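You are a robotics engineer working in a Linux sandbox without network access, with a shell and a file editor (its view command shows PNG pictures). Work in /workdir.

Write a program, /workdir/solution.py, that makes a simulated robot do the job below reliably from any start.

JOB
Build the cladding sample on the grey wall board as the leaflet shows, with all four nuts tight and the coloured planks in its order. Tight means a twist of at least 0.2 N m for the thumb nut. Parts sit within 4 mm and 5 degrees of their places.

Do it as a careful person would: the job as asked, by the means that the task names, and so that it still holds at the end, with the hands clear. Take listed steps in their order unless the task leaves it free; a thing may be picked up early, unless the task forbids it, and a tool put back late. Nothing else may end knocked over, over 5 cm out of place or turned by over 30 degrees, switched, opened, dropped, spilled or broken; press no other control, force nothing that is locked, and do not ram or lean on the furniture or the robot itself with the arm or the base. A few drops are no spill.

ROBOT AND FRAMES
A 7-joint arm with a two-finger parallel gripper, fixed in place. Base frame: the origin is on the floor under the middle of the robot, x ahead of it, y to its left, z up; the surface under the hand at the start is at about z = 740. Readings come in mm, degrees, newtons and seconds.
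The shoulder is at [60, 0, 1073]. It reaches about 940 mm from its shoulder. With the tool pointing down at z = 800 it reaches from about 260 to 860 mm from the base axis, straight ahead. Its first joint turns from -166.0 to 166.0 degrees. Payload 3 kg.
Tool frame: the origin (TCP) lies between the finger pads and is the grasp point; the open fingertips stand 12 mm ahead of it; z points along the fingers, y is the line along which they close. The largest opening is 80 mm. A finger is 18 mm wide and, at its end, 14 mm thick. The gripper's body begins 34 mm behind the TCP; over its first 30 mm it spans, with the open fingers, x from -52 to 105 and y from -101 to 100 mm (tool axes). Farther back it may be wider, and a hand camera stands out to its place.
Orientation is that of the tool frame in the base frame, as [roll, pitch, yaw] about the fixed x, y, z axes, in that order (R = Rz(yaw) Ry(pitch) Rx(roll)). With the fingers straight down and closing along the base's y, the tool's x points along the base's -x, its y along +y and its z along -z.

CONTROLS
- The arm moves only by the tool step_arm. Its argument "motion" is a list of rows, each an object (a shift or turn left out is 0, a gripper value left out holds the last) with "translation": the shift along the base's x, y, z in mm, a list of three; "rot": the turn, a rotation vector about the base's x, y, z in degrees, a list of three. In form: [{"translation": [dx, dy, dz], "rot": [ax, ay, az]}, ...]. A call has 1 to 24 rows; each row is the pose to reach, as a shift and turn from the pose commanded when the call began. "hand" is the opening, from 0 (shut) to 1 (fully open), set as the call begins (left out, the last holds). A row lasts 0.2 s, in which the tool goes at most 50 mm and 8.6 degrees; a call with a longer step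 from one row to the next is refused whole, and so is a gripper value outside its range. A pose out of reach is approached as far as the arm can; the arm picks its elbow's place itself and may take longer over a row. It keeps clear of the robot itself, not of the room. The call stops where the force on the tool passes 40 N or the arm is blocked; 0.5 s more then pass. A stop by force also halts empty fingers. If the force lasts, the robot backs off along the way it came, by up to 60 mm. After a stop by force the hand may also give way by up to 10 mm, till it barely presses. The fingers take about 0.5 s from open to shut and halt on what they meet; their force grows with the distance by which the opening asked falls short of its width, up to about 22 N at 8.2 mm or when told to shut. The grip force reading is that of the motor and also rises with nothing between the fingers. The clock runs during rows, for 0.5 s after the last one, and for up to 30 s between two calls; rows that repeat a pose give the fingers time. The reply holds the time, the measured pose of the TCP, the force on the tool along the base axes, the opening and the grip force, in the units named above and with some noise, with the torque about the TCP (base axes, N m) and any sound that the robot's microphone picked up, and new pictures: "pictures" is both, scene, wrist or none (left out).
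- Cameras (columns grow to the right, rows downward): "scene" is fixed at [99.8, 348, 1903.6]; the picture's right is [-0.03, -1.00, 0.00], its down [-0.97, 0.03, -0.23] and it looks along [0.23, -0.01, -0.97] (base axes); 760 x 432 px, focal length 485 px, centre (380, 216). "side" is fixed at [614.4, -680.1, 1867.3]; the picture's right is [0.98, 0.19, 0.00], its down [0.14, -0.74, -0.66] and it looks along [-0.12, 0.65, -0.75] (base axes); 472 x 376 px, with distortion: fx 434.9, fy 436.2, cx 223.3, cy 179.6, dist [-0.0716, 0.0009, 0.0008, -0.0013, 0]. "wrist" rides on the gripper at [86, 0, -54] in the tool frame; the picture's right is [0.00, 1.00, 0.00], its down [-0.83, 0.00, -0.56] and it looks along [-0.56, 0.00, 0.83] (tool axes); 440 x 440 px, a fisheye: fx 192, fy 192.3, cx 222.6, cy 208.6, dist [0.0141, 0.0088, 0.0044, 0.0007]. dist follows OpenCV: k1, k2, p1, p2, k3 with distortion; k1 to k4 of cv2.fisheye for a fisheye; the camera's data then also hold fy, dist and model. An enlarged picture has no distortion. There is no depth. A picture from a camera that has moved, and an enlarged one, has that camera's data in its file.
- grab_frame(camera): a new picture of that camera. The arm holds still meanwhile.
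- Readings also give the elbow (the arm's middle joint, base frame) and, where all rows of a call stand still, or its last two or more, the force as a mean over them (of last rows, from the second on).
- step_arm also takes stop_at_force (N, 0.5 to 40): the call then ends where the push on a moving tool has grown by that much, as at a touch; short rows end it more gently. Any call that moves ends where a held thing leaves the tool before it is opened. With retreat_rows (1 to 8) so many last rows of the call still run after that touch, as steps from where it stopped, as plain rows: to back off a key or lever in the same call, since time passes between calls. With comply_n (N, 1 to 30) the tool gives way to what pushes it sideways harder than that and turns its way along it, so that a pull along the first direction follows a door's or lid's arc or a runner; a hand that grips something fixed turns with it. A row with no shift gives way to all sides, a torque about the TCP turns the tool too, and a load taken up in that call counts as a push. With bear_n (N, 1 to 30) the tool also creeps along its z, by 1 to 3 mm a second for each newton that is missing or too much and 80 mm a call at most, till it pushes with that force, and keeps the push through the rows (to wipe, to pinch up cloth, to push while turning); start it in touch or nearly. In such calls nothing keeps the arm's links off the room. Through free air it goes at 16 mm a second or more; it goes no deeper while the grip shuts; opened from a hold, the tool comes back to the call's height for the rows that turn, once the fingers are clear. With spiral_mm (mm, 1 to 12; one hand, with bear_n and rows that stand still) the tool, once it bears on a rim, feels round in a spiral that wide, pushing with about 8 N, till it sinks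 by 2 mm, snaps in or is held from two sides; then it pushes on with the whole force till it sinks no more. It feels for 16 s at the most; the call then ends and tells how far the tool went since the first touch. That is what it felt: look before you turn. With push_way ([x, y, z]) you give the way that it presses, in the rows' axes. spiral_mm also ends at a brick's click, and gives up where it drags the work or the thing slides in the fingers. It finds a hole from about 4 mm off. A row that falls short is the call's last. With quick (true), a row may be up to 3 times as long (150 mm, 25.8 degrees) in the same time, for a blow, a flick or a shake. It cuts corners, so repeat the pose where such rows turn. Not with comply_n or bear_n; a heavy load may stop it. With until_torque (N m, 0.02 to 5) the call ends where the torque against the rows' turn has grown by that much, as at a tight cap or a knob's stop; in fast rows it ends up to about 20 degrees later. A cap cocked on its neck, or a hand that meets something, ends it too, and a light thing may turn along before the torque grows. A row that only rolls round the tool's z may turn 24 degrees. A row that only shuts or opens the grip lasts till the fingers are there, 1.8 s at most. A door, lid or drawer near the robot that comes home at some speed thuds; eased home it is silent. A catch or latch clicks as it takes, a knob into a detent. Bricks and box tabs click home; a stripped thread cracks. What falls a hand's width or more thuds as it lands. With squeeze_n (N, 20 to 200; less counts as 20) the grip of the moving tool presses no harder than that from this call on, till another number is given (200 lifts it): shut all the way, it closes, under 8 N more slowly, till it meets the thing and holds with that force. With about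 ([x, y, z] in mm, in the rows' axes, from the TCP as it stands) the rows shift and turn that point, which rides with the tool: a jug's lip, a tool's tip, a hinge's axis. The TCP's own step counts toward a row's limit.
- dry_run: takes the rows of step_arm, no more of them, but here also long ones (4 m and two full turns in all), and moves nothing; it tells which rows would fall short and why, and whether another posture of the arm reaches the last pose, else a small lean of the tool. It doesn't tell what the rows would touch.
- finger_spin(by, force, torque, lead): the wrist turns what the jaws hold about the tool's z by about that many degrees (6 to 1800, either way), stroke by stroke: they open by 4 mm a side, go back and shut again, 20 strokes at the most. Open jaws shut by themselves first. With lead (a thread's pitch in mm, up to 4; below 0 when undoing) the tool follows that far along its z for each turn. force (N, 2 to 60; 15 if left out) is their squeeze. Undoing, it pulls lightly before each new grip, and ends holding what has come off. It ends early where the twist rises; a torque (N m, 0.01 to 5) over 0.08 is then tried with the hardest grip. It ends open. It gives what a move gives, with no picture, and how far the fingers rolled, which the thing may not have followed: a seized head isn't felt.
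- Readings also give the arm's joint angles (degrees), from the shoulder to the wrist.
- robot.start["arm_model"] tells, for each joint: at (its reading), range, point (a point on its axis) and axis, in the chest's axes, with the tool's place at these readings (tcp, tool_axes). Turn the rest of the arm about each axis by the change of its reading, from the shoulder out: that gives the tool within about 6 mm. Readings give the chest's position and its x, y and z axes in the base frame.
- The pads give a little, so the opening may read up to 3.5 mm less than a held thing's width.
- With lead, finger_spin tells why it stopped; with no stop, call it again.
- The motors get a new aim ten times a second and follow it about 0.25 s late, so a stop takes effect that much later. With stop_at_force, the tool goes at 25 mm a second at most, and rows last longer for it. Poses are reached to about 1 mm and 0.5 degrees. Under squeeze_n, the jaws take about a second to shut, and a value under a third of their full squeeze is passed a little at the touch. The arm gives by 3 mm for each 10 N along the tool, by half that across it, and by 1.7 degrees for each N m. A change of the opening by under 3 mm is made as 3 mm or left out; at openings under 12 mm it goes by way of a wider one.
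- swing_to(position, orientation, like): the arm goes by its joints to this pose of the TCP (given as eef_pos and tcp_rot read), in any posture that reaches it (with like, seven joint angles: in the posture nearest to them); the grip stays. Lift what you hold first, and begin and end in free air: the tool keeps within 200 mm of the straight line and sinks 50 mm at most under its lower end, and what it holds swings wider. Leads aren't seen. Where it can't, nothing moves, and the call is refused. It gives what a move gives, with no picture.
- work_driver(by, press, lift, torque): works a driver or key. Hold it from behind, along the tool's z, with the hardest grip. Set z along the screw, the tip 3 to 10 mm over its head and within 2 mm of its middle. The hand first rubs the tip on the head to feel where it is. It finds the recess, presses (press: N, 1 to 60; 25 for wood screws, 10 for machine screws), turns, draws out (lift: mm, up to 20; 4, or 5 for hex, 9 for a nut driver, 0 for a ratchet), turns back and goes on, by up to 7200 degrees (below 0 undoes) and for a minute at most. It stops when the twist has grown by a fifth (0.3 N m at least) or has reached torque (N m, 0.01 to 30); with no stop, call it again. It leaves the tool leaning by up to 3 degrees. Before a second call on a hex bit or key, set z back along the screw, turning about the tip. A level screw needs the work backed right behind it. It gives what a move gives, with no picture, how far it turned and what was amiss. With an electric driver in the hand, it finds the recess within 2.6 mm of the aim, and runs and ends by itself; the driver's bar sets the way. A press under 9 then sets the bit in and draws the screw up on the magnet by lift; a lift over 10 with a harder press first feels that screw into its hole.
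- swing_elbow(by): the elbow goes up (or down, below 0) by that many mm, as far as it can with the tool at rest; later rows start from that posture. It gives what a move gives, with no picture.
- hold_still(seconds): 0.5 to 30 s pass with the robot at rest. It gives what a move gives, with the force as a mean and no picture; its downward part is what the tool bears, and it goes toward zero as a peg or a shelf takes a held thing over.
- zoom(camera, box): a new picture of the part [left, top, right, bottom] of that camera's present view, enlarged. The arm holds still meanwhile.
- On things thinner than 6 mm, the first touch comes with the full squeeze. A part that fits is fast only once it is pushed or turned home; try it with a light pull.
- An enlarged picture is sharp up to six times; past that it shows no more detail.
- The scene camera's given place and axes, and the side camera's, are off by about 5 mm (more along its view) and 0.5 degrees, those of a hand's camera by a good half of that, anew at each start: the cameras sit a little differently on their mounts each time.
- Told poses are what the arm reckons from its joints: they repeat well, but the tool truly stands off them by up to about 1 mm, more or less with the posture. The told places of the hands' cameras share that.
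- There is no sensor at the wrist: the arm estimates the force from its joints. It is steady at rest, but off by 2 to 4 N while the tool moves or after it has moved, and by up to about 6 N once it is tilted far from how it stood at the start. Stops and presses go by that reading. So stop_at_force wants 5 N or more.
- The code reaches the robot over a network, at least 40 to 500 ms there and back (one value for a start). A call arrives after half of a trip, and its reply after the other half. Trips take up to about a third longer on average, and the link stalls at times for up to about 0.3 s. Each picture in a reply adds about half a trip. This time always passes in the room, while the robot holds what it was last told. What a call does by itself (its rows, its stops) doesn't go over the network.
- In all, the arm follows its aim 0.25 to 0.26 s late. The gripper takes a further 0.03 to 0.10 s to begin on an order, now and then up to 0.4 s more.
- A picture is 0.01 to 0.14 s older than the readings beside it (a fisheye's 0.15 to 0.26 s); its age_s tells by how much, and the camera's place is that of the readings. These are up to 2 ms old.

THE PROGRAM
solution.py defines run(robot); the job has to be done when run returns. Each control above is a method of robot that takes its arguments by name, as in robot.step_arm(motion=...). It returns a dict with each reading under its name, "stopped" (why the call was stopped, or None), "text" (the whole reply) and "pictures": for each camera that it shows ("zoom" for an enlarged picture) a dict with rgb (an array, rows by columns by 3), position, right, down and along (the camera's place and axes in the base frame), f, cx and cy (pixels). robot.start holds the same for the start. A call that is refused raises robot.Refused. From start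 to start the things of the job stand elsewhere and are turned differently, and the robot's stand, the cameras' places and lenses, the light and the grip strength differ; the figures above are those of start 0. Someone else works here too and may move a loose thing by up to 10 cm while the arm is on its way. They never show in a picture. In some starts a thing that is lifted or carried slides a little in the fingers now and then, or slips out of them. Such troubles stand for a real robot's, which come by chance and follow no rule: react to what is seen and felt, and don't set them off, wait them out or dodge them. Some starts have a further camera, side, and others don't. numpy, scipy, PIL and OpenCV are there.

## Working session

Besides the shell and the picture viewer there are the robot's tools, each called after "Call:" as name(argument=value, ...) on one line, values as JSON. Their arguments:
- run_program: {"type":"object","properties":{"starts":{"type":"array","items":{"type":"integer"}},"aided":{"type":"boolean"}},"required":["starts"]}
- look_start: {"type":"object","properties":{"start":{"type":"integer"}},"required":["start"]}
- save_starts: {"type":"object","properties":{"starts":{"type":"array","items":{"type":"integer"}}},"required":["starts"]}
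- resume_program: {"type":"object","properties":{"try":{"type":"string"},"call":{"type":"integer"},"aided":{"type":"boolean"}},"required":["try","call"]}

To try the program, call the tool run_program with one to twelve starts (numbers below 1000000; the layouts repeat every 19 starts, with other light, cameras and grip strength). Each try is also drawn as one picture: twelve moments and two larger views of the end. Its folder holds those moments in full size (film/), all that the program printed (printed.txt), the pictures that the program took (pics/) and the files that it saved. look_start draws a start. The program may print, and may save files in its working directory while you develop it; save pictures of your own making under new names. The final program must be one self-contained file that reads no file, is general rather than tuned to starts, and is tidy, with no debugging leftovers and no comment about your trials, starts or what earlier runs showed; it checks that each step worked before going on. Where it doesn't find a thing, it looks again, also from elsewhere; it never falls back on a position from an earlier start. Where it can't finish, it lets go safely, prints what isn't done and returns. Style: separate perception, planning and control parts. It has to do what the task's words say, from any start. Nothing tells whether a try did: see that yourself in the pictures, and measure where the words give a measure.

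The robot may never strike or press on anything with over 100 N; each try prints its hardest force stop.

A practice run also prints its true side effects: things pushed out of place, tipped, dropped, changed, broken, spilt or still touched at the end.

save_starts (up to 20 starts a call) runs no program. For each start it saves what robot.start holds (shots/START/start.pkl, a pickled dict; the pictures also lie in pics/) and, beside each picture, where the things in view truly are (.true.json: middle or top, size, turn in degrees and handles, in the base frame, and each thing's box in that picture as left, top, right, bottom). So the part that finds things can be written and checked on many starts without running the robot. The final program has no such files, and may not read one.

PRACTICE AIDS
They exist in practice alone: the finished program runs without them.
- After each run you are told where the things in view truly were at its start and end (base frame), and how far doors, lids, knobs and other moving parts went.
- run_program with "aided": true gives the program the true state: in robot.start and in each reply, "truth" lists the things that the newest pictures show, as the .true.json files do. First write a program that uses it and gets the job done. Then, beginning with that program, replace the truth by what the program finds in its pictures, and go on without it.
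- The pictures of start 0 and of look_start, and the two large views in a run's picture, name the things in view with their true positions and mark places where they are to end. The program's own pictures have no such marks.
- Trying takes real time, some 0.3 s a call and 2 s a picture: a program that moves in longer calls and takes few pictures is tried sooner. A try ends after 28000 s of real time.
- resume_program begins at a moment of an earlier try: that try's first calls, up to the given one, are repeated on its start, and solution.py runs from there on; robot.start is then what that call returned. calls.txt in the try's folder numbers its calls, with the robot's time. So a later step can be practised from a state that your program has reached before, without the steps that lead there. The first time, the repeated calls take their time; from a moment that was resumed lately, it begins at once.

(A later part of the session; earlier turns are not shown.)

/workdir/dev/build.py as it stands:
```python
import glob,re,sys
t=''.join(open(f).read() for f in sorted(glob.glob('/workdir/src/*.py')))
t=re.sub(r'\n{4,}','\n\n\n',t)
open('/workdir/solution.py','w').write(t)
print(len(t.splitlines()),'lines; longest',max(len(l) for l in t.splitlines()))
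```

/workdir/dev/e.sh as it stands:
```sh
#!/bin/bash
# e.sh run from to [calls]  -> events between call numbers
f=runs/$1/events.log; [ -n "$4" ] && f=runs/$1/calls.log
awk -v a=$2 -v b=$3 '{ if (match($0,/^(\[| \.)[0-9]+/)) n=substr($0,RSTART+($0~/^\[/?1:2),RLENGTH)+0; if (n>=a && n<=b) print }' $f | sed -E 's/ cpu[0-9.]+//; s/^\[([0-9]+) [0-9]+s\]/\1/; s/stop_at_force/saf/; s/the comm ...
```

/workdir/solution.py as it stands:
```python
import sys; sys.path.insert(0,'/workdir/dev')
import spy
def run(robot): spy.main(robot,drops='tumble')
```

```bash
cd /workdir; python3 dev/build.py; cmp solution.py dev/solution_047.py; for s in 57 63 65 62; do echo "=== $s"; grep -E "SETBACK|FOUND|plan |rescue|GIVEUP" runs/048_start$s/events.log | cut -c1-220 | head -40; cat runs/048_start$s/printed.txt | tail -3; done
```

```text
3055 lines; longest 110
=== 57
[31 41s] plan pad seat c1.2 tilt-0 tw3 s0.00 w40 p6.0 at 215.2 515.5 740.0 -13.4 453.6 497.3 760.0 -45.1 cpu0.2
[36 57s] plan pad seat c0.1 tilt-0 tw3 s0.00 w40 p6.0 at 215.2 515.2 740.0 -13.4 453.6 497.3 760.0 -45.1 cpu0.2
[51 82s] plan pad seat c0.8 tilt-0 tw73 s0.00 w40 p6.0 at 159.9 583.8 740.0 -116.9 329.0 371.6 760.0 135.1 cpu0.1
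[56 87s] plan pad seat c0.1 tilt-0 tw73 s0.00 w40 p6.0 at 160.2 585.3 740.0 -117.1 329.0 371.6 760.0 135.1 cpu0.1
[68 108s] SETBACK the pad slipped (injected) at 286.3 414.0 837.7 33.0 28.0 148.7
[86 127s] FOUND pad m0.86 mid[268.3 424.4 754.4] up[-4.9 -0.0 8.7] stands False cpu4.5
[86 127s] rescue roll-0 lay incl15 roll-0 up[-2.5 -0.0 9.7]
[86 127s] plan pad table c2.5 tilt-0 tw71 s0.00 w58 p5.0 at 270.1 422.7 750.1 135.0 25.6 500.9 745.0 95.0 cpu0.8
[88 139s] rescue roll-0 lay incl15 roll-0 up[-2.5 -0.0 9.7]
[88 139s] plan pad table c2.5 tilt-0 tw71 s0.00 w58 p5.0 at 270.4 422.6 750.1 135.1 25.6 500.9 745.0 95.2 cpu0.7
[102 161s] SETBACK the pad was left to settle at 26.3 501.4 744.5 -11.8 10.6 94.5
[121 184s] FOUND pad m0.89 mid[26.0 503.8 745.0] up[0.0 -0.0 10.0] stands True cpu4.4
[121 184s] plan pad seat c0.5 tilt-0 tw92 s0.00 w40 p6.0 at 25.7 504.3 740.0 95.8 582.1 370.7 760.0 -44.9 cpu0.2
[124 195s] plan pad seat c0.1 tilt-0 tw92 s0.00 w40 p6.0 at 26.7 503.7 740.0 95.7 582.1 370.7 760.0 -44.9 cpu0.1
[142 224s] plan pad seat c1.9 tilt-0 tw36 s0.00 w58 p6.0 at 156.7 724.6 740.0 118.8 327.7 372.0 760.0 134.8 cpu0.1
[147 230s] plan pad seat c1.0 tilt-0 tw37 s0.00 w58 p6.0 at 158.3 724.7 740.0 119.2 327.7 372.0 760.0 134.8 cpu0.1
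[161 254s] plan pad DRAG c0.9 tilt-0 tw40 s0.00 w0 p0.0 at 16.5 615.5 740.0 151.7 -0.0 -60.0 0.0 cpu1.6
[164 259s] plan pad DRAG c0.9 tilt-0 tw40 s0.00 w0 p0.0 at 15.7 616.3 740.0 151.5 -0.0 -60.0 0.0 cpu1.6
[173 278s] plan pad seat c1.2 tilt-0 tw54 s0.00 w58 p6.0 at 15.9 571.8 740.0 148.9 454.8 244.9 760.0 134.8 cpu0.0
[176 280s] plan pad seat c1.1 tilt-0 tw55 s0.00 w58 p6.0 at 15.7 572.4 740.0 149.1 454.8 244.9 760.0 134.8 cpu0.0
[191 306s] plan bracket seat c0.8 tilt-0 tw61 s0.00 w40 p6.0 at 267.3 601.0 740.0 40.2 443.6 487.7 770.0 -45.0 cpu0.4
[194 309s] plan bracket seat c0.1 tilt-0 tw61 s0.00 w40 p6.0 at 267.9 600.1 740.0 40.7 443.6 487.7 770.0 -45.0 cpu0.4
[205 328s] SETBACK the bracket slipped (injected) at 417.4 520.1 845.5 19.6 -5.2 -29.2
[225 350s] FOUND bracket m0.86 mid[380.0 543.9 773.0] up[4.7 1.8 8.6] stands False cpu7.6
[225 350s] rescue roll-11 lay incl26 roll-0 up[0.4 -0.0 10.0]
[225 350s] plan bracket table c3.3 tilt-11 tw55 s0.11 w27 p5.0 at 388.7 535.1 751.8 -69.3 262.1 603.5 740.9 16.4 cpu1.0
[227 365s] rescue roll-11 lay incl26 roll-0 up[0.4 0.0 10.0]
[227 365s] plan bracket table c3.3 tilt-11 tw55 s0.11 w27 p5.0 at 389.1 535.2 751.8 -69.4 262.1 603.5 740.9 16.4 cpu0.9
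[247 390s] plan bracket seat c0.5 tilt-0 tw34 s0.00 w40 p6.0 at 261.6 603.8 740.0 14.2 443.6 487.7 770.0 -45.0 cpu0.4
[250 395s] plan bracket seat c0.1 tilt-0 tw34 s0.00 w40 p6.0 at 261.4 603.1 740.0 14.2 443.6 487.7 770.0 -45.0 cpu0.4
[268 420s] plan bracket seat c0.6 tilt-0 tw-3 s0.00 w40 p6.0 at 127.8 456.5 740.0 -11.1 572.0 360.4 770.0 -45.0 cpu0.3
[272 424s] plan bracket seat c0.1 tilt-0 tw-3 s0.00 w40 p6.0 at 126.9 455.6 740.0 -11.3 572.0 360.4 770.0 -45.0 cpu0.3
[287 448s] plan bracket seat c1.1 tilt-0 tw23 s0.35 w40 p6.0 at 332.2 702.0 740.0 -177.4 336.1 380.2 770.0 135.0 cpu0.2
[290 452s] plan bracket seat c0.4 tilt-0 tw24 s0.37 w40 p6.0 at 332.1 702.8 740.0 -176.9 336.1 380.2 770.0 135.0 cpu0.2
[302 471s] SETBACK the bracket slipped (injected) at 351.0 440.9 841.5 -32.4 -16.2 136.8
[324 496s] FOUND bracket m0.89 mid[345.8 445.1 783.7] up[0.0 -0.0 10.0] stands False cpu6.2
[324 496s] rescue roll0 lay incl0 roll-0 up[0.0 0.0 10.0]
[324 496s] plan bracket seat c0.0 tilt-0 tw-42 s0.00 w40 p6.0 at 345.8 445.1 759.2 103.6 336.1 380.2 770.0 135.0 cpu0.1
[327 512s] rescue roll0 lay incl0 roll-0 up[0.0 0.0 10.0]
[327 512s] plan bracket seat c0.0 tilt-0 tw-42 s0.00 w40 p6.0 at 345.5 445.1 759.2 103.5 336.1 380.2 770.0 135.0 cpu0.1
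The job is not done: a thumb nut could not be fitted. Not fitted: 1 x thumb nut, 1 x slab, 2 x rail, 1 x white plank, 1 x green plank, 1 x red plank, 1 x black plank.
calls 1487 real 2877 cpu 236
=== 63
[29 54s] plan pad seat c1.0 tilt-0 tw44 s0.04 w40 p6.0 at 188.2 319.3 740.0 22.1 433.2 470.3 760.0 -43.7 cpu0.2
[33 70s] plan pad seat c0.1 tilt-0 tw45 s0.03 w40 p6.0 at 189.9 319.7 740.0 22.6 433.2 470.3 760.0 -43.7 cpu0.2
[49 103s] plan pad seat c0.6 tilt-0 tw-59 s0.00 w40 p6.0 at 317.1 655.1 740.0 -79.9 562.6 346.7 760.0 -43.8 cpu0.1
[52 106s] plan pad seat c0.2 tilt-0 tw-59 s0.00 w40 p6.0 at 315.9 656.6 740.0 -80.5 562.6 346.7 760.0 -43.8 cpu0.1
[64 131s] SETBACK the pad slipped (injected) at 409.9 543.3 845.8 5.8 -29.3 -69.5
[84 162s] FOUND pad m0.91 mid[412.6 543.6 766.3] up[-0.9 -0.3 10.0] stands False cpu5.0
[84 162s] rescue roll2 lay incl0 roll0 up[-0.9 0.0 10.0]
[84 162s] plan pad table c0.6 tilt-2 tw54 s0.00 w58 p5.0 at 412.3 544.0 761.3 -69.0 376.2 578.3 741.9 -68.8 cpu0.8
[86 176s] rescue roll2 lay incl0 roll0 up[-0.9 -0.0 10.0]
[86 176s] plan pad table c0.6 tilt-2 tw54 s0.00 w58 p5.0 at 412.7 544.3 761.3 -69.4 376.2 578.3 741.9 -69.2 cpu0.7
[100 201s] SETBACK the pad was left to settle at 377.2 579.4 763.6 3.2 4.7 -69.5
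[119 232s] FOUND pad m0.90 mid[369.6 594.4 745.0] up[-0.0 0.0 10.0] stands True cpu5.0
[119 232s] plan pad seat c0.3 tilt-0 tw154 s0.00 w40 p6.0 at 369.6 594.4 740.0 -53.5 309.5 342.8 760.0 136.2 cpu0.1
[122 243s] plan pad seat c0.1 tilt-0 tw154 s0.00 w40 p6.0 at 369.3 594.3 740.0 -53.5 309.5 342.8 760.0 136.2 cpu0.1
[127 255s] SETBACK the fingers did not get hold of the pad at 369.3 594.3 740.0 0.0 0.0 -53.5
[145 286s] FOUND pad m0.85 mid[369.5 594.4 745.0] up[0.0 0.0 10.0] stands True cpu4.8
[145 286s] plan pad seat c0.3 tilt-0 tw154 s0.00 w40 p6.0 at 370.1 594.8 740.0 -53.4 309.5 342.8 760.0 136.2 cpu0.1
[148 297s] plan pad seat c0.1 tilt-0 tw154 s0.00 w40 p6.0 at 369.2 594.4 740.0 -53.5 309.5 342.8 760.0 136.2 cpu0.1
[153 308s] SETBACK the fingers did not get hold of the pad at 369.2 594.4 740.0 0.0 0.0 -53.5
[171 340s] FOUND pad m0.84 mid[369.3 594.4 745.0] up[-0.0 -0.0 10.0] stands True cpu5.3
[171 340s] plan pad seat c0.3 tilt-0 tw154 s0.00 w40 p6.0 at 369.6 594.9 740.0 -53.1 309.5 342.8 760.0 136.2 cpu0.1
[174 351s] plan pad seat c0.1 tilt-0 tw154 s0.00 w40 p6.0 at 369.2 594.2 740.0 -53.6 309.5 342.8 760.0 136.2 cpu0.1
[179 363s] SETBACK the fingers did not get hold of the pad at 369.2 594.2 740.0 0.0 0.0 -53.6
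[197 394s] FOUND pad m0.88 mid[369.5 594.3 745.0] up[-0.0 0.0 10.0] stands True cpu5.3
[197 394s] plan pad seat c0.3 tilt-0 tw154 s0.00 w40 p6.0 at 369.7 594.7 740.0 -53.2 309.5 342.8 760.0 136.2 cpu0.2
[200 406s] plan pad seat c0.1 tilt-0 tw154 s0.00 w40 p6.0 at 369.3 594.6 740.0 -53.4 309.5 342.8 760.0 136.2 cpu0.1
[205 418s] SETBACK the fingers did not get hold of the pad at 369.3 594.6 740.0 0.0 0.0 -53.4
[223 449s] FOUND pad m0.91 mid[369.6 594.4 745.0] up[-0.0 -0.0 10.0] stands True cpu5.1
[223 449s] plan pad seat c0.3 tilt-0 tw154 s0.00 w40 p6.0 at 369.6 594.4 740.0 -53.6 309.5 342.8 760.0 136.2 cpu0.2
[226 460s] plan pad seat c0.1 tilt-0 tw154 s0.00 w40 p6.0 at 369.5 594.4 740.0 -53.5 309.5 342.8 760.0 136.2 cpu0.1
[231 472s] SETBACK the fingers did not get hold of the pad at 369.5 594.4 740.0 0.0 0.0 -53.5
[249 503s] FOUND pad m0.85 mid[369.4 594.4 745.0] up[-0.0 -0.0 10.0] stands True cpu4.9
[249 503s] plan pad seat c0.3 tilt-0 tw154 s0.00 w40 p6.0 at 369.8 594.7 740.0 -53.1 309.5 342.8 760.0 136.2 cpu0.1
[252 514s] plan pad seat c0.1 tilt-0 tw154 s0.00 w40 p6.0 at 369.5 594.2 740.0 -53.5 309.5 342.8 760.0 136.2 cpu0.1
[257 526s] SETBACK the fingers did not get hold of the pad at 369.5 594.2 740.0 0.0 0.0 -53.5
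[275 557s] FOUND pad m0.87 mid[369.4 594.4 745.0] up[0.0 0.0 10.0] stands True cpu4.8
[275 557s] plan pad seat c0.3 tilt-0 tw154 s0.00 w40 p6.0 at 369.4 594.8 740.0 -53.0 309.5 342.8 760.0 136.2 cpu0.1
[278 568s] plan pad seat c0.1 tilt-0 tw154 s0.00 w40 p6.0 at 369.3 594.5 740.0 -53.6 309.5 342.8 760.0 136.2 cpu0.1
[283 580s] SETBACK the fingers did not get hold of the pad at 369.3 594.5 740.0 0.0 0.0 -53.6
[301 610s] FOUND pad m0.87 mid[369.7 594.5 745.0] up[-0.0 -0.0 10.0] stands True cpu5.0
The job is not done: a pad could not be fitted. Not fitted: 3 x pad, 4 x bracket, 4 x thumb nut, 1 x slab, 2 x rail, 1 x white plank, 1 x green plank, 1 x red plank, 1 x black plank.
calls 590 real 1202 cpu 217
=== 65
[31 58s] plan pad seat c1.1 tilt-0 tw59 s0.00 w40 p6.0 at 468.4 604.4 740.0 24.8 515.9 494.3 760.0 -41.1 cpu0.2
[34 71s] plan pad seat c0.1 tilt-0 tw59 s0.00 w40 p6.0 at 468.1 604.8 740.0 25.2 515.9 494.3 760.0 -41.1 cpu0.2
[52 107s] SETBACK the pad slipped (injected) at 515.0 486.1 847.0 -39.9 -6.1 -33.2
[72 138s] FOUND pad m0.98 mid[554.6 473.4 765.9] up[0.0 0.0 10.0] stands False cpu4.0
[72 138s] rescue roll0 lay incl0 roll0 up[0.0 0.0 10.0]
[72 138s] plan pad seat c0.9 tilt-0 tw110 s0.00 w58 p6.0 at 554.6 473.4 760.9 -26.5 535.0 242.5 760.0 138.8 cpu0.0
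[74 149s] rescue roll0 lay incl0 roll0 up[0.0 0.0 10.0]
[74 149s] plan pad seat c0.6 tilt-0 tw20 s0.00 w40 p4.0 at 555.1 473.2 760.9 -26.4 516.7 495.0 760.0 -41.2 cpu0.0
[76 154s] rescue roll0 lay incl0 roll0 up[0.0 0.0 10.0]
[76 154s] plan pad seat c0.9 tilt-0 tw110 s0.00 w58 p6.0 at 554.1 473.1 760.9 -26.5 535.0 242.5 760.0 138.8 cpu0.0
[97 198s] plan pad seat c0.8 tilt-0 tw-77 s0.18 w40 p6.0 at 170.7 409.5 740.0 88.1 399.4 359.2 760.0 139.0 cpu0.2
[101 204s] plan pad seat c0.2 tilt-0 tw-77 s0.17 w40 p6.0 at 170.5 410.3 740.0 88.3 399.4 359.2 760.0 139.0 cpu0.2
[116 234s] plan pad seat c0.8 tilt-0 tw66 s0.00 w40 p6.0 at 290.0 680.9 740.0 47.5 515.6 495.0 760.0 -40.9 cpu0.1
[121 241s] plan pad seat c0.1 tilt-0 tw66 s0.00 w40 p6.0 at 289.9 682.5 740.0 47.9 515.6 495.0 760.0 -40.9 cpu0.1
[137 273s] plan pad seat c1.1 tilt-0 tw168 s0.22 w40 p6.0 at 287.6 553.0 740.0 146.0 651.9 375.8 760.0 -41.4 cpu0.1
[144 286s] plan pad seat c0.3 tilt-0 tw169 s0.23 w40 p6.0 at 287.6 552.6 740.0 146.2 651.9 375.8 760.0 -41.4 cpu0.1
[163 325s] plan bracket seat c0.9 tilt-0 tw9 s0.00 w40 p6.0 at 180.0 646.9 740.0 -2.0 507.3 484.0 770.0 -41.0 cpu0.4
[166 330s] plan bracket seat c0.1 tilt-0 tw9 s0.00 w40 p6.0 at 180.6 647.7 740.0 -1.9 507.3 484.0 770.0 -41.0 cpu0.4
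[178 354s] SETBACK the bracket slipped (injected) at 221.1 601.4 808.0 -33.1 21.8 -14.1
[198 387s] FOUND bracket m0.94 mid[227.2 594.6 764.5] up[-0.0 0.0 10.0] stands True cpu7.2
[198 387s] plan bracket seat c0.3 tilt-0 tw163 s0.09 w40 p6.0 at 227.2 594.6 740.0 -31.9 408.2 370.0 770.0 139.0 cpu0.4
[201 401s] plan bracket seat c0.1 tilt-0 tw163 s0.09 w40 p6.0 at 227.2 594.2 740.0 -32.0 408.2 370.0 770.0 139.0 cpu0.4
[220 438s] plan bracket seat c0.8 tilt-0 tw65 s0.00 w40 p6.0 at 172.0 533.1 740.0 -125.5 543.6 252.5 770.0 138.8 cpu0.3
[225 447s] plan bracket seat c0.2 tilt-0 tw65 s0.00 w40 p6.0 at 171.9 533.3 740.0 -125.4 543.6 252.5 770.0 138.8 cpu0.2
[242 481s] plan bracket seat c1.1 tilt-0 tw68 s0.00 w40 p6.0 at 50.5 574.5 740.0 66.7 507.1 484.1 770.0 -41.2 cpu0.1
[247 489s] plan bracket seat c0.1 tilt-0 tw68 s0.00 w40 p6.0 at 51.0 573.7 740.0 66.8 507.1 484.1 770.0 -41.2 cpu0.1
[264 521s] plan bracket table c8.8 tilt12 tw169 s0.86 w6 p6.0 at 520.1 726.9 740.0 -13.7 440.8 664.9 740.0 -13.7 cpu0.3
[270 533s] plan bracket table c8.8 tilt12 tw169 s0.85 w6 p6.0 at 521.4 725.6 740.0 -14.1 440.8 664.9 740.0 -14.1 cpu0.3
[282 557s] SETBACK the bracket slipped (injected) at 494.3 684.8 829.4 17.1 -35.1 -23.6
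[307 599s] FOUND bracket m0.92 mid[584.1 641.5 760.0] up[-10.0 -0.0 -0.0] stands False cpu6.2
[307 599s] plan none
[307 599s] GIVEUP Traceback (most recent call last):
The job is not done: a bracket lies where the hand cannot get at it. Not fitted: 1 x bracket, 4 x thumb nut, 1 x slab, 2 x rail, 1 x white plank, 1 x green plank, 1 x red plank, 1 x black plank.
calls 310 real 637 cpu 57
=== 62
[34 45s] plan pad seat c1.4 tilt-0 tw115 s0.00 w40 p6.0 at 317.1 480.2 740.0 86.9 567.9 391.7 760.0 -43.4 cpu0.2
[39 61s] plan pad seat c0.1 tilt-0 tw115 s0.00 w40 p6.0 at 317.2 480.7 740.0 86.5 567.9 391.7 760.0 -43.4 cpu0.2
[56 90s] plan pad seat c1.2 tilt-0 tw11 s0.00 w40 p6.0 at 217.9 565.7 740.0 -5.0 698.8 268.3 760.0 -43.6 cpu0.1
[59 93s] plan pad seat c0.7 tilt-0 tw11 s0.00 w40 p6.0 at 218.5 565.2 740.0 -5.3 698.8 268.3 760.0 -43.6 cpu0.1
[70 112s] SETBACK the pad slipped (injected) at 616.7 307.2 832.3 -33.7 11.4 -36.5
[91 139s] FOUND pad m0.99 mid[614.5 304.7 765.2] up[-0.0 0.0 10.0] stands False cpu4.1
[91 139s] rescue roll0 lay incl0 roll-0 up[0.0 0.0 10.0]
[91 139s] plan pad seat c0.1 tilt-0 tw24 s0.00 w40 p6.0 at 614.5 304.7 760.2 -37.1 698.8 268.3 760.0 -43.6 cpu0.0
[95 154s] rescue roll0 lay incl0 roll-0 up[0.0 0.0 10.0]
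[95 154s] plan pad seat c0.1 tilt-0 tw24 s0.00 w40 p6.0 at 615.0 303.1 760.2 -37.2 698.8 268.3 760.0 -43.6 cpu0.0
[112 177s] plan pad seat c1.7 tilt-0 tw79 s0.00 w58 p6.0 at 375.5 431.2 740.0 -47.0 577.9 138.8 760.0 136.7 cpu0.1
[117 183s] plan pad seat c3.0 tilt12 tw151 s0.58 w58 p6.0 at 418.5 726.4 740.0 34.5 577.9 138.8 760.0 136.7 cpu0.1
[120 187s] plan pad seat c2.4 tilt12 tw151 s0.59 w58 p6.0 at 418.7 726.7 740.0 34.3 577.9 138.8 760.0 136.7 cpu0.1
[138 221s] plan pad table c4.9 tilt24 tw-101 s0.81 w58 p6.0 at 375.9 431.6 740.0 -47.0 340.5 467.3 740.0 13.0 cpu0.2
[143 226s] plan pad table c4.9 tilt24 tw-101 s0.80 w58 p6.0 at 375.5 431.3 740.0 -47.0 340.5 467.3 740.0 13.0 cpu0.2
[162 251s] plan pad seat c1.1 tilt-0 tw-46 s0.00 w58 p6.0 at 340.8 468.1 740.0 12.9 445.9 262.0 760.0 136.7 cpu0.0
[165 254s] plan pad seat c1.1 tilt-0 tw-46 s0.00 w58 p6.0 at 340.7 468.3 740.0 12.9 445.9 262.0 760.0 136.7 cpu0.0
[182 282s] plan bracket seat c0.5 tilt-0 tw122 s0.00 w40 p6.0 at 263.3 372.7 740.0 -84.0 454.8 272.7 770.0 136.5 cpu0.4
[186 286s] plan bracket seat c0.1 tilt-0 tw122 s0.00 w40 p6.0 at 263.3 373.2 740.0 -84.1 454.8 272.7 770.0 136.5 cpu0.4
[197 304s] SETBACK the bracket slipped (injected) at 303.3 356.0 861.1 25.5 -30.4 -96.2
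[216 332s] FOUND bracket m0.90 mid[291.1 313.8 760.0] up[-10.0 -0.0 -0.0] stands False cpu6.8
[216 332s] rescue roll0 lay incl54 roll-0 up[-5.9 -0.0 8.1]
[216 332s] plan bracket table c1.5 tilt-0 tw38 s0.00 w4 p5.0 at 289.0 338.2 760.0 148.2 301.9 481.2 751.8 -105.2 cpu1.0
[218 347s] rescue roll0 lay incl54 roll-0 up[-5.9 -0.0 8.1]
[218 347s] plan bracket table c1.5 tilt-0 tw38 s0.00 w4 p5.0 at 288.9 338.6 760.0 148.3 301.8 481.2 751.8 -105.0 cpu0.8
[233 369s] SETBACK the bracket was left to settle at 301.7 481.6 751.4 33.0 25.3 -101.1
[252 396s] FOUND bracket m0.97 mid[307.1 505.0 764.5] up[-0.0 0.0 10.0] stands True cpu6.5
[252 396s] plan bracket seat c0.5 tilt-0 tw126 s0.00 w40 p6.0 at 389.5 572.9 740.0 94.6 558.7 382.2 770.0 -43.5 cpu0.4
[255 409s] plan bracket seat c0.1 tilt-0 tw126 s0.00 w40 p6.0 at 390.8 571.5 740.0 94.6 558.7 382.2 770.0 -43.5 cpu0.4
[273 437s] plan bracket seat c0.8 tilt-0 tw90 s0.00 w40 p6.0 at 307.1 505.0 740.0 -114.4 455.5 273.8 770.0 136.4 cpu0.3
[278 444s] plan bracket seat c0.1 tilt-0 tw90 s0.00 w40 p6.0 at 307.0 505.3 740.0 -114.3 455.5 273.8 770.0 136.4 cpu0.3
[296 470s] plan bracket seat c7.0 tilt-0 tw50 s0.00 w6 p6.0 at 98.7 475.8 740.0 -57.0 585.7 148.5 770.0 136.6 cpu0.2
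[301 476s] plan bracket seat c6.2 tilt-0 tw50 s0.00 w6 p6.0 at 98.6 475.9 740.0 -56.6 585.7 148.5 770.0 136.6 cpu0.2
[312 497s] SETBACK the bracket slipped (injected) at 513.4 177.3 854.3 47.6 0.9 146.3
[331 523s] FOUND bracket m0.93 mid[502.5 173.8 784.7] up[0.0 -0.0 10.0] stands False cpu9.6
[331 523s] rescue roll0 lay incl0 roll-0 up[0.0 0.0 10.0]
[331 523s] plan bracket seat c0.1 tilt-0 tw45 s0.00 w40 p6.0 at 502.5 173.8 760.2 157.6 585.7 148.5 770.0 136.6 cpu0.1
[333 540s] rescue roll0 lay incl0 roll-0 up[0.0 0.0 10.0]
[333 540s] plan bracket seat c0.1 tilt-0 tw45 s0.00 w40 p6.0 at 502.6 173.9 760.2 157.8 585.7 148.5 770.0 136.6 cpu0.1
[351 563s] plan bracket table c8.8 tilt-23 tw-22 s0.16 w6 p6.0 at 521.0 596.6 740.0 135.5 489.0 615.8 740.0 135.5 cpu0.5
EXC KeyboardInterrupt('dev time limit')
calls 1636 real 3901 cpu 231
```

```bash
cd /workdir; wc -l src/*.py; cat src/70_job.py
```

```text
   160 src/00_head.py
   360 src/10_shapes.py
   298 src/20_views.py
   246 src/25_finding.py
   205 src/26_strays.py
   122 src/28_bench.py
   152 src/30_paths.py
   274 src/35_moves.py
   195 src/36_rescue.py
    47 src/38_seats.py
   185 src/40_arm.py
   312 src/50_survey.py
   297 src/60_handling.py
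   202 src/70_job.py
  3055 total


# ======================================================================================
# The job
# ======================================================================================

TRIES_PER_PART = 20


class Job:
    """Takes the leaflet's steps in their order."""

    def __init__(self, robot):
        self.arm = Arm(robot)
        self.scout = Scout(self.arm)
        self.order = self.handler = self.bench = None

    def do(self):
        for tries_left in (2, 1, 0):
            try:
                self.order = self.scout.open_up()
                break
            except (Setback, Unfinished):
                if not tries_left:
                    raise
        self.bench, self.handler = self.scout.bench, Handler(self.scout)
        self.build()

    @property
    def steps(self):
        return [PADS, BRACKETS, NUTS, SLABS, RAILS, *(self.order or PLANKS)]

    def build(self):
        for _ in range(3):
            for kind in self.steps:
                while self.bench.unfitted(kind):
                    self._fit_one(kind)
            try:
                self._check_planks()
                self.scout.withdraw()
                return
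            except Setback as setback:
                self._recover(setback)
        raise Unfinished('the last look at the planks was not satisfactory')

    def give_up(self, reason):
        """Lets go safely, takes the hand away, and tells what is not done."""
        if self.handler:
                if self.arm.held:
                    self.handler.put_aside()
                if self.arm.held:
                    self.arm.feel(raised(self.arm.aim, TABLE_Z - self.arm.aim[2, 3]), GENTLE_TOUCH)
                    self.handler.let_go()
                self.handler.rise()
                self.scout.withdraw()
        counts = [(self.bench.unfitted(kind) if self.bench else kind.count, kind) for kind in self.steps]
        left = ', '.join(f'{count} x {kind.name}' for count, kind in counts if count)
        print(f'The job is not done: {reason}. Not fitted: {left or "nothing"}.')

    def _fit_one(self, kind):
        wanted = self.bench.unfitted(kind)
        for _ in range(TRIES_PER_PART):
            try:
                self._advance(kind)
            except Setback as setback:
                self._recover(setback)
            if self.bench.unfitted(kind) < wanted:
                return
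        raise Unfinished(f'a {kind.name} could not be fitted')

    def _plan(self, kind):
        bench, scout = self.bench, self.scout
        if not bench.of_kind(kind):
            scout.search(kinds=[kind])
        if not bench.of_kind(kind):
            scout.hunt(kind)
        move = plan_move(bench, kind, open_seats(bench, kind, self.order), self.arm.aim)
        if move is None:
            raise Unfinished(f'a {kind.name} lies where the hand cannot get at it')
        return move

    def _approach(self, kind):
        """The next move, planned from a close look at its part, with the hand over that part."""
        move, looked_twice = self._plan(kind), False
        for _ in range(6):
            self.handler.hover_over(move.grip)
            part, former = self.scout.inspect(move.part), move.grip.tool
            move = self._plan(kind)
            if move.part is part:
                tool = move.grip.tool
                if looked_twice or (distance(tool, former) < 20.0 and angle_between(tool, former) < 10.0):
                    self.handler.hover_over(move.grip)
                    return move
                looked_twice = True
        raise Setback(f'no {kind.name} was found where it was expected')

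    def _advance(self, kind):
        if self.arm.is_contorted:
            self.scout.withdraw()
        move = self._approach(kind)
        if isinstance(move, Drag):
            self.handler.drag(move)
        elif move.seat is None:
            self.handler.take(move)
            self.handler.set_down(move.target)
        elif kind is NUTS:
            self._screw_on(move)
        else:
            self._put_on(move)

    @contextlib.contextmanager
    def _on_trial(self, part):
        """After a setback in here, this part on the board has to be looked for afresh."""
        try:
            yield
        except Setback:
            self.bench.doubt(part)
            raise

    def _put_on(self, move):
        bench, handler = self.bench, self.handler
        seat = inverse(bench.board) @ move.target
        part = Part(move.part.kind, seat)
        there_already = lies_on(move.part, move.target)
        if there_already:
            bench.loose.remove(move.part)
        else:
            handler.take(move)
            handler.seat(seat)
            handler.let_go()
        bench.fitted.append(part)
        with self._on_trial(part):
            handler.rise(0.0 if there_already else HOVER)
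            handler.check_seated(part, seat)
            if part.kind is BRACKETS:
                handler.square_up(part, seat)

    def _screw_on(self, move):
        bench, handler = self.bench, self.handler
        driver = NutDriver(self.scout, move.seat, bench.obstacles(without=[move.part]))
        if lies_on(move.part, bench.board @ move.seat):
            grip = driver.starting_grip(move.part)
            handler.hover_over(grip)
            handler.grasp(move.part, grip)
        else:
            handler.take(move)
            handler.seat(driver.starting_seat())
        driver.start()
        with self._on_trial(driver.nut):
            driver.run_down()
            driver.tighten()
        nut = Part(NUTS, moved_to(move.seat, (*move.seat[:2, 3], NUT_SEAT_Z)))
        bench.fitted.append(nut)
        handler.rise()
        bracket = min((part for part in bench.fitted if part.kind is BRACKETS),
                      key=lambda part: distance(part.pose, nut.pose))
        fit, _ = self.scout.measure_on_board([bracket, nut], (1.0, 1.0, 0.5, 0.0, 0.0, 2.0))
        if fit.support > LEAST_SUPPORT:
            bracket.pose = flat(*fit.pose[:2, 3], bracket.pose[2, 3], bearing(fit.pose[:3, 0]))

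    def _check_planks(self):
        """Looks once more at each plank, as fitting a later one may have disturbed it."""
        bench = self.bench
        for part in [part for part in bench.fitted if part.kind in PLANKS]:
            above = transform(bench.board, part.middle) + 100.0 * UP
            self.scout.go_near(tool_pose(above, bearing(above - SHOULDER) + twist_of(self.arm.aim)))
            with self._on_trial(part):
                self.handler.check_seated(part, all_seats(bench, part.kind, self.order)[0])

    def _recover(self, setback):
        """Frees the hand, and finds the board and all that was mislaid."""
        bench, scout = self.bench, self.scout
        for _ in range(6):
            if isinstance(setback, Mislaid):
                bench.mislay(setback.part)
            try:
                if self.arm.held:
                    self.handler.put_aside()
                self.handler.rise()
                if not bench.mislaid:
                    bench.take_in(self.arm.look())
                if self.arm.is_contorted:
                    scout.withdraw()
                scout.relocate_board()
                while bench.mislaid:
                    if bench.mislaid[0].kind in bench.missing():
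                        scout.hunt(bench.mislaid[0].kind)
                    bench.vanished.append(bench.mislaid.pop(0))
                return
            except Setback as other:
                setback = other
        raise Unfinished(str(setback))


def run(robot):
    job = Job(robot)
    try:
        job.do()
    except Exception as reason:
        job.give_up(reason)
```

```bash
cd /workdir; dev/e.sh 048_start63 119 130 calls | cut -c1-260; cat src/60_handling.py
```

```text
119 round at 377.4 579.0 740.0
119 FOUND pad m0.90 mid[369.6 594.4 745.0] up[-0.0 0.0 10.0] stands True
119 take_in missing ['rail']
119 take_in missing ['rail']
119 ADVANCE pad
119 plan pad seat c0.3 tilt-0 tw154 s0.00 w40 p6.0 at 369.6 594.4 740.0 -53.5 309.5 342.8 760.0 136.2
 .120  4 {'hand': 0.65} p[369.9, 593.5, 824.1] w51.8 g0 F[-0.2, 0.4, 0.6] T0.20 q[51, 40, 12, 99, -12, 42, -147]  
121 take_in missing ['rail']
122 close pad d[0.1 -0.3 0.0 -0.1] sup0.94 n176
122 plan pad seat c0.1 tilt-0 tw154 s0.00 w40 p6.0 at 369.3 594.3 740.0 -53.5 309.5 342.8 760.0 136.2
 .123  2 {'hand': 0.65} p[369.0, 593.3, 824.1] w51.8 g0 F[-0.1, 0.7, 0.6] T0.25 q[51, 40, 12, 99, -12, 42, -147]  
 .124  11 {'saf': 10.0} p[369.5, 594.1, 778.9] w51.8 g0 F[-1.4, 0.1, 1.6] T0.23 q[53, 46, 10, 97, -12, 39, -147]  
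 .125  5 {'saf': 10.0} p[368.6, 594.7, 776.6] w51.8 g0 F[-1.9, -0.6, 2.6] T0.01 q[53, 46, 10, 97, -12, 38, -146] stopped in row 3: the force on the tool changed by as much as was aske 
 .126  5 {'saf': 10.0} p[369.1, 595.1, 776.6] w51.8 g1 F[-1.5, 0.0, 3.1] T-0.04 q[53, 46, 10, 97, -12, 38, -146] stopped in row 3: the force on the tool changed by as much as was aske 
126 feel True off[0.1 1.1 22.5] w51.8
 .127  1 {'saf': 20.0} p[369.1, 594.3, 778.6] w51.8 g0 F[-1.4, 1.0, 0.0] T-0.06 q[53, 45, 11, 98, -12, 38, -147]  
127 feel False off[0.1 0.3 -0.5] w51.8
127 SETBACK the fingers did not get hold of the pad at 369.3 594.3 740.0 0.0 0.0 -53.5
 .128  3 {'saf': 20.0} p[368.9, 593.9, 790.6] w51.8 g0 F[-1.0, 1.1, 0.4] T-0.06 q[52, 44, 11, 98, -12, 39, -147]  
128 feel False off[-0.1 -0.1 -0.5] w51.8
 .129  4  p[368.6, 594.4, 849.3] w51.8 g0 F[0.0, 0.0, 1.0] T0.08 q[51, 38, 13, 99, -11, 44, -147]  
 .130  23 {'hand': 1.0} p[390.6, 298.2, 1040.0] w79.7 g0 F[-1.1, 1.2, 0.7] T-0.01 q[49, -15, -6, 140, -2, 55, -1]  


# ======================================================================================
# Control: taking parts, seating them, and screwing nuts down
# ======================================================================================

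HOVER = 70.0
TOUCH, GENTLE_TOUCH = 10.0, 7.0


class Handler:
    """Carries out planned moves, checking each stage of them."""

    def __init__(self, scout):
        self.scout, self.arm, self.bench = scout, scout.arm, scout.bench

    def hover_over(self, grip):
        hand = Hand(grip.width + 2 * grip.play)
        ready = shift(*grip.standoff) @ grip.tool
        self.scout.go(clear_above(ready, hand, self.bench.obstacles(), HOVER - 25.0), hand.opening)

    def rise(self, least=HOVER):
        """Goes straight up until there is room all round."""
        arm = self.arm
        least = min(least, HIGHEST - arm.aim[2, 3])
        target = clear_above(arm.aim, arm.hand, self.bench.obstacles(), least)
        caught = arm.feel(raised(arm.aim, min(least, 12.0)), 2 * TOUCH)
        if caught and arm.held:
            part = arm.held_at(arm.pose)
            self.let_go()
            raise Mislaid(f'the {part.kind.name} cannot be lifted', part)
        if caught or arm.travel([target], 20.0):
            raise Setback('the hand is caught')

    def grasp(self, part, grip):
        """Closes the fingers on a part that the hand hovers over."""
        arm, kind = self.arm, part.kind
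        ready, width = shift(*grip.standoff) @ grip.tool, grip.width - kind.give
        self._come_down(ready, 0.0)
        if not arm.feel(grip.tool, TOUCH) or distance(arm.pose, grip.tool) < 2.5:
            arm.set_opening(width if kind.give else 0.0)
            widest = width + (3.0 if part.stands else 8.0)
            if arm.bears_on(max(width - 4.5, 0.3 * width)) and arm.width < widest:
                self.bench.loose.remove(part)
                arm.held = Part(kind, grip.held)
                return
            arm.set_opening(grip.width + 2 * grip.play)
        arm.feel(ready, 2 * TOUCH)
        self.bench.missed_holds[kind, grip.width] += not part.stands
        raise Mislaid(f'the fingers did not get hold of the {kind.name}', part)

    def take(self, move):
        arm = self.arm
        self.grasp(move.part, move.grip)
        if not move.part.stands:
            slide = plan_way_out(arm.hand, arm.aim, self.bench.obstacles())
            arm.travel([raised(arm.aim, 3.0)])
            arm.feel(shift(*slide) @ arm.aim, TOUCH)
        self.rise(25.0)

    def drag(self, drag):
        arm, part, tool = self.arm, drag.part, drag.grip.tool
        self._come_down(tool, 15.0)
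        if not arm.feel(raised(tool, -8.0), GENTLE_TOUCH, 2.0) or distance(arm.pose, tool) > 5.0:
            raise Mislaid(f'the fingers did not find the top of the {part.kind.name}', part)
        start = arm.pose
        arm.follow([arm.aim] * 3 + along(arm.aim, drag.slide, 21), bear_n=9.0, push_way=[0.0, 0.0, -1.0])
        part.pose = shift(*(arm.pose - start)[:2, 3]) @ part.pose
        if not part.stands:
            raise Mislaid(f'the {part.kind.name} was tipped over', part)
        self.rise()
        self.scout.inspect(part)

    def set_down(self, target):
        """Puts the held part on the table, or as near to that as the hand can come."""
        arm, kind = self.arm, self.arm.held.kind
        self._carry_over(target, 25.0)
        view = arm.look(transform(arm.pose @ arm.held.pose, kind.shape.corners))
        fit = locate_in_hand(view, arm.held, arm.width)
        if fit.support > LEAST_SUPPORT:
            arm.held.pose = fit.pose
        tool = target @ inverse(arm.held.pose)
        if strain([tool])[0] < 1.0 and Hand(arm.width).gap([tool], self.bench.obstacles()) > 1.0:
            arm.travel([raised(tool, 20.0)], 10.0)
        lowest = min(transform(arm.aim @ arm.held.pose, kind.shape.skin)[:, 2].min(),
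                     Hand(arm.width + 9.0).lowest(arm.aim) + 1.0)
        arm.feel(raised(arm.aim, TABLE_Z - lowest - 2.0), GENTLE_TOUCH, 3.0)
        part = arm.held_at(arm.pose)
        part.pose = plainest(kind, part.pose)
        self.let_go()
        if abs(arm.aim[2, 1]) > 0.05 or not part.stands:
            arm.feel(arm.aim @ shift(z=-30.0), 2 * TOUCH)
            raise Mislaid(f'the {kind.name} was left to settle', part)
        self.bench.loose.append(part)
        self.rise()
        if not self.scout.inspect(part):
            raise Mislaid(f'the {kind.name} does not stand where it was put', part)

    def put_aside(self):
        """Sets the held part down on the nearest free spot."""
        arm = self.arm
        self.rise(25.0)
        part, grip = arm.held_at(arm.aim), Grip(arm.aim, arm.held.pose, arm.width, 4.5, 0.0)
        move = plan_laying(self.bench, part, [grip], self.bench.obstacles())
        if move is None:
            raise Unfinished(f'there is no room to set the {part.kind.name} down')
        self.set_down(move.target)

    def let_go(self):
        arm = self.arm
        width = arm.width + 1.0 + arm.held.kind.give
        play = room_for(arm.pose, width, self.bench.obstacles(), 4.5)[0]
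        arm.set_opening(width + 2 * play)

    def seat(self, seat):
        """Lowers the held part onto its seat, which is given in the board's frame."""
        arm, kind = self.arm, self.arm.held.kind
        for searching in (False, False, True, False, True, True):
            self._carry_over(self.bench.board @ seat, kind.entry + 20.0)
            goal = self._sight(seat)
            self._come_down(goal, kind.entry + 4.0)
            arm.feel(raised(goal, -2.0), GENTLE_TOUCH, 2.0)
            if searching and arm.pose[2, 3] > goal[2, 3] + 2.5:
                arm.search_hole()
            if arm.pose[2, 3] < goal[2, 3] + 2.5:
                return
            arm.travel([raised(goal, kind.entry + 8.0)], 8.0)
        raise Setback(f'the {kind.name} does not go onto its seat')

    def check_seated(self, part, seat):
        """Checks that the fitted part lies on its seat. Edges may not show against the board, so
        where the view from above leaves a doubt, views from all round decide."""
        fit, = self.scout.measure_on_board([part], (3.0, 3.0, 0.0, 0.0, 0.0, 3.0))
        if fit.support < 0.58 or not lies_on(Part(part.kind, fit.pose), seat):
            fit = self.scout.measure_all_round(part)
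            if fit.support < 0.65 or not lies_on(Part(part.kind, fit.pose), seat):
                raise Setback(f'the {part.kind.name} does not lie on its seat')
        part.pose = flat(*fit.pose[:2, 3], seat[2, 3], bearing(fit.pose[:3, 0]))

    def square_up(self, bracket, seat):
        """A bracket has some play on its seat, and more at its pin than the rail allows for.
        Pinches the pin to its place until it is there."""
        arm, bench = self.arm, self.bench
        for _ in range(5):
            fit, = self.scout.measure_on_board([bracket], (1.0, 1.0, 0.0, 0.0, 0.0, 2.0))
            bracket.pose = fit.pose
            if abs(transform(inverse(seat) @ bracket.pose, BRACKET_PIN)[0]) < 0.45:
                return
            tool = pin_pinch(bench.board @ seat, arm.aim)
            arm.set_opening(16.0)
            self._come_down(tool, 12.0)
            arm.feel(tool, GENTLE_TOUCH, 3.0)
            arm.settle(tool)
            arm.set_opening(0.0)
            arm.set_opening(16.0)
            self.rise(55.0)

    def _carry_over(self, target, height):
        arm = self.arm
        tool = target @ inverse(arm.held.pose)
        self.scout.go(clear_above(tool, arm.hand, self.bench.obstacles(), height))

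    def _sight(self, seat):
        """The tool's pose that puts the held part on the seat, from one view of them both."""
        arm, held = self.arm, self.arm.held
        view = self.scout.look_at_seat(held.kind, seat)
        fit = locate_in_hand(view, held, arm.width)
        if fit.support < LEAST_SUPPORT:
            raise Setback(f'the {held.kind.name} cannot be made out between the fingers')
        held.pose = fit.pose
        board = self.scout.sight_board(view, [(view.tool @ held.pose, held.kind.shape.hull)])
        goal = board @ seat @ inverse(held.pose)
        if strain([goal])[0] > 1.0 or Hand(arm.width).gap(way_down(goal), self.bench.obstacles()) < 0.0:
            raise Setback(f'the {held.kind.name} has slid too far between the fingers')
        return goal

    def _come_down(self, tool, height):
        """Comes to so high over the tool pose from straight above, and trims the aim there."""
        arm = self.arm
        above = raised(tool, arm.aim[2, 3] - tool[2, 3])
        poses = between(arm.aim, above, 5.0) + between(above, raised(tool, height), 5.0)
        if arm.follow(poses, stop_at_force=TOUCH) and arm.feel(poses[-1], TOUCH):
            raise Setback('the hand struck something on its way down')
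        arm.trim()


class NutDriver:
    """Screws a nut down its stud with the fingers, stroke by stroke."""

    GRIP_HEIGHT = 22.0
    TIGHT = 0.2

    def __init__(self, scout, stud, obstacles):
        self.scout, self.arm, self.bench = scout, scout.arm, scout.bench
        self.nut = Part(NUTS, stud.copy())
        self.axis = (self.bench.board @ stud)[:3, 3]
        lowest = transform(self.bench.board, (*stud[:2, 3], NUT_SEAT_Z + self.GRIP_HEIGHT))
        yaws = plan_strokes(lowest, obstacles)
        if yaws is None or yaws[0] - yaws[1] < 40.0:
            raise Setback('there is no room to turn the nut')
        self.first, self.last = yaws

    def starting_seat(self):
        """The nut's pose on top of the stud with the hand at the start of a stroke."""
        held = tool_pose(self.axis, self.first) @ self.arm.held.pose
        return inverse(self.bench.board) @ flat(*self.axis, bearing(held[:3, 0]))

    def starting_grip(self, nut):
        """The grip, at the start of a stroke, on a nut that is on the stud already."""
        tool = tool_pose(nut.pose[:3, 3] + self.GRIP_HEIGHT * UP, self.first)
        return Grip(tool, inverse(tool) @ nut.pose, NUT_OPENING - 5.0, 2.5, 0.0)

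    def start(self):
        """Turns the held nut onto the thread while bearing on it, unless it is well on already."""
        arm = self.arm
        middle = arm.held_at(arm.aim).pose[:3, 3]
        if middle[2] > self.axis[2] - 4.0:
            turns = np.linspace(0.0, self.last - self.first, int((self.first - self.last) / TURN_PER_ROW) + 2)
            arm.follow([about(middle, turn('z', angle)) @ arm.aim for angle in turns], bear_n=6.0)
        self.nut.pose[2, 3] += min(0.0, middle[2] - self.axis[2])
        self.axis = arm.held_at(arm.pose).pose[:3, 3]
        arm.set_opening(NUT_OPENING)
        arm.trim()

    def run_down(self):
        """Spins the nut until it is nearly on the bracket."""
        per_stroke = STUD_PITCH * (self.first - self.last) / 360.0
        stalls = 0
        while stalls < 3:
            before = self.nut.pose[2, 3]
            left = self._measure() - NUT_SEAT_Z
            if left < 0.6 + per_stroke:
                return
            stalls += self.nut.pose[2, 3] > before - 0.3
            for _ in range(min(6, int((left - 0.6) / per_stroke))):
                self._swing(self.first, NUT_OPENING)
                self.axis[2] -= per_stroke
                self._swing(self.last, 0.0)
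            self.arm.set_opening(NUT_OPENING)
        raise Setback('the nut does not run down its stud')

    def tighten(self):
        """Turns the nut until it is found to bear the twist asked, then nips it up a little more."""
        for _ in range(int(1500.0 / (self.first - self.last)) + 4):
            if self._stands_firm(self.TIGHT + 0.02) and self._bears(self.TIGHT):
                self._stands_firm(self.TIGHT + 0.15)
                return
        raise Setback('the nut does not get tight')

    def _stands_firm(self, torque):
        """One slow stroke. Gives whether it seemed to meet this torque, and ended there."""
        arm = self.arm
        self._swing(self.first, NUT_OPENING)
        arm.set_opening(0.0)
        stopped = arm.move(tool_pose(self._grip_point(), self.last), until_torque=torque)
        arm.set_opening(NUT_OPENING)
        return bool(stopped)

    def _bears(self, torque):
        """Whether the nut bears this torque. The reading drifts while the arm moves, so the hand
        creeps round until it climbs steeply, and the torque is what goes as the jaws open there."""
        arm, readings = self.arm, []
        self._swing(self.first, NUT_OPENING)
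        for yaw in np.arange(self.first, max(self.last, self.first - 70.0), -2.5):
            if not readings:
                arm.set_opening(0.0)
            arm.follow([tool_pose(self._grip_point(), yaw)])
            readings.append(arm.torque)
            if readings[-1] - min(readings[-5:]) > 1.35 * torque:
                arm.set_opening(NUT_OPENING)
                if readings[-1] - arm.torque >= torque:
                    return True
                readings = []
        arm.set_opening(NUT_OPENING)
        return False

    def _grip_point(self):
        return self.axis + self.GRIP_HEIGHT * UP

    def _swing(self, yaw, opening):
        """Gives the fingers time to open or shut, then turns the hand quickly to the yaw."""
        arm = self.arm
        now = wrap(tool_yaw(arm.aim), (self.first + self.last) / 2)
        yaws = np.linspace(now, yaw, int(abs(yaw - now) / 20.0) + 2)[1:]
        poses = [arm.aim] * 2 + [tool_pose(self._grip_point(), angle) for angle in yaws]
        if arm.follow(poses + poses[-1:], opening, quick=True):
            arm.set_opening(NUT_OPENING)
            raise Setback('the hand was stopped while turning the nut')

    def _measure(self):
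        """The nut's height over the board."""
        fit, = self.scout.measure_on_board([self.nut], (0.3, 0.3, 4.0, 0.0, 0.0, 0.0))
        if fit.support < LEAST_SUPPORT:
            raise Setback('the nut is not on its stud')
        self.nut.pose[2, 3] = fit.pose[2, 3]
        self.axis[2] = (self.bench.board @ self.nut.pose)[2, 3]
        return fit.pose[2, 3]
```

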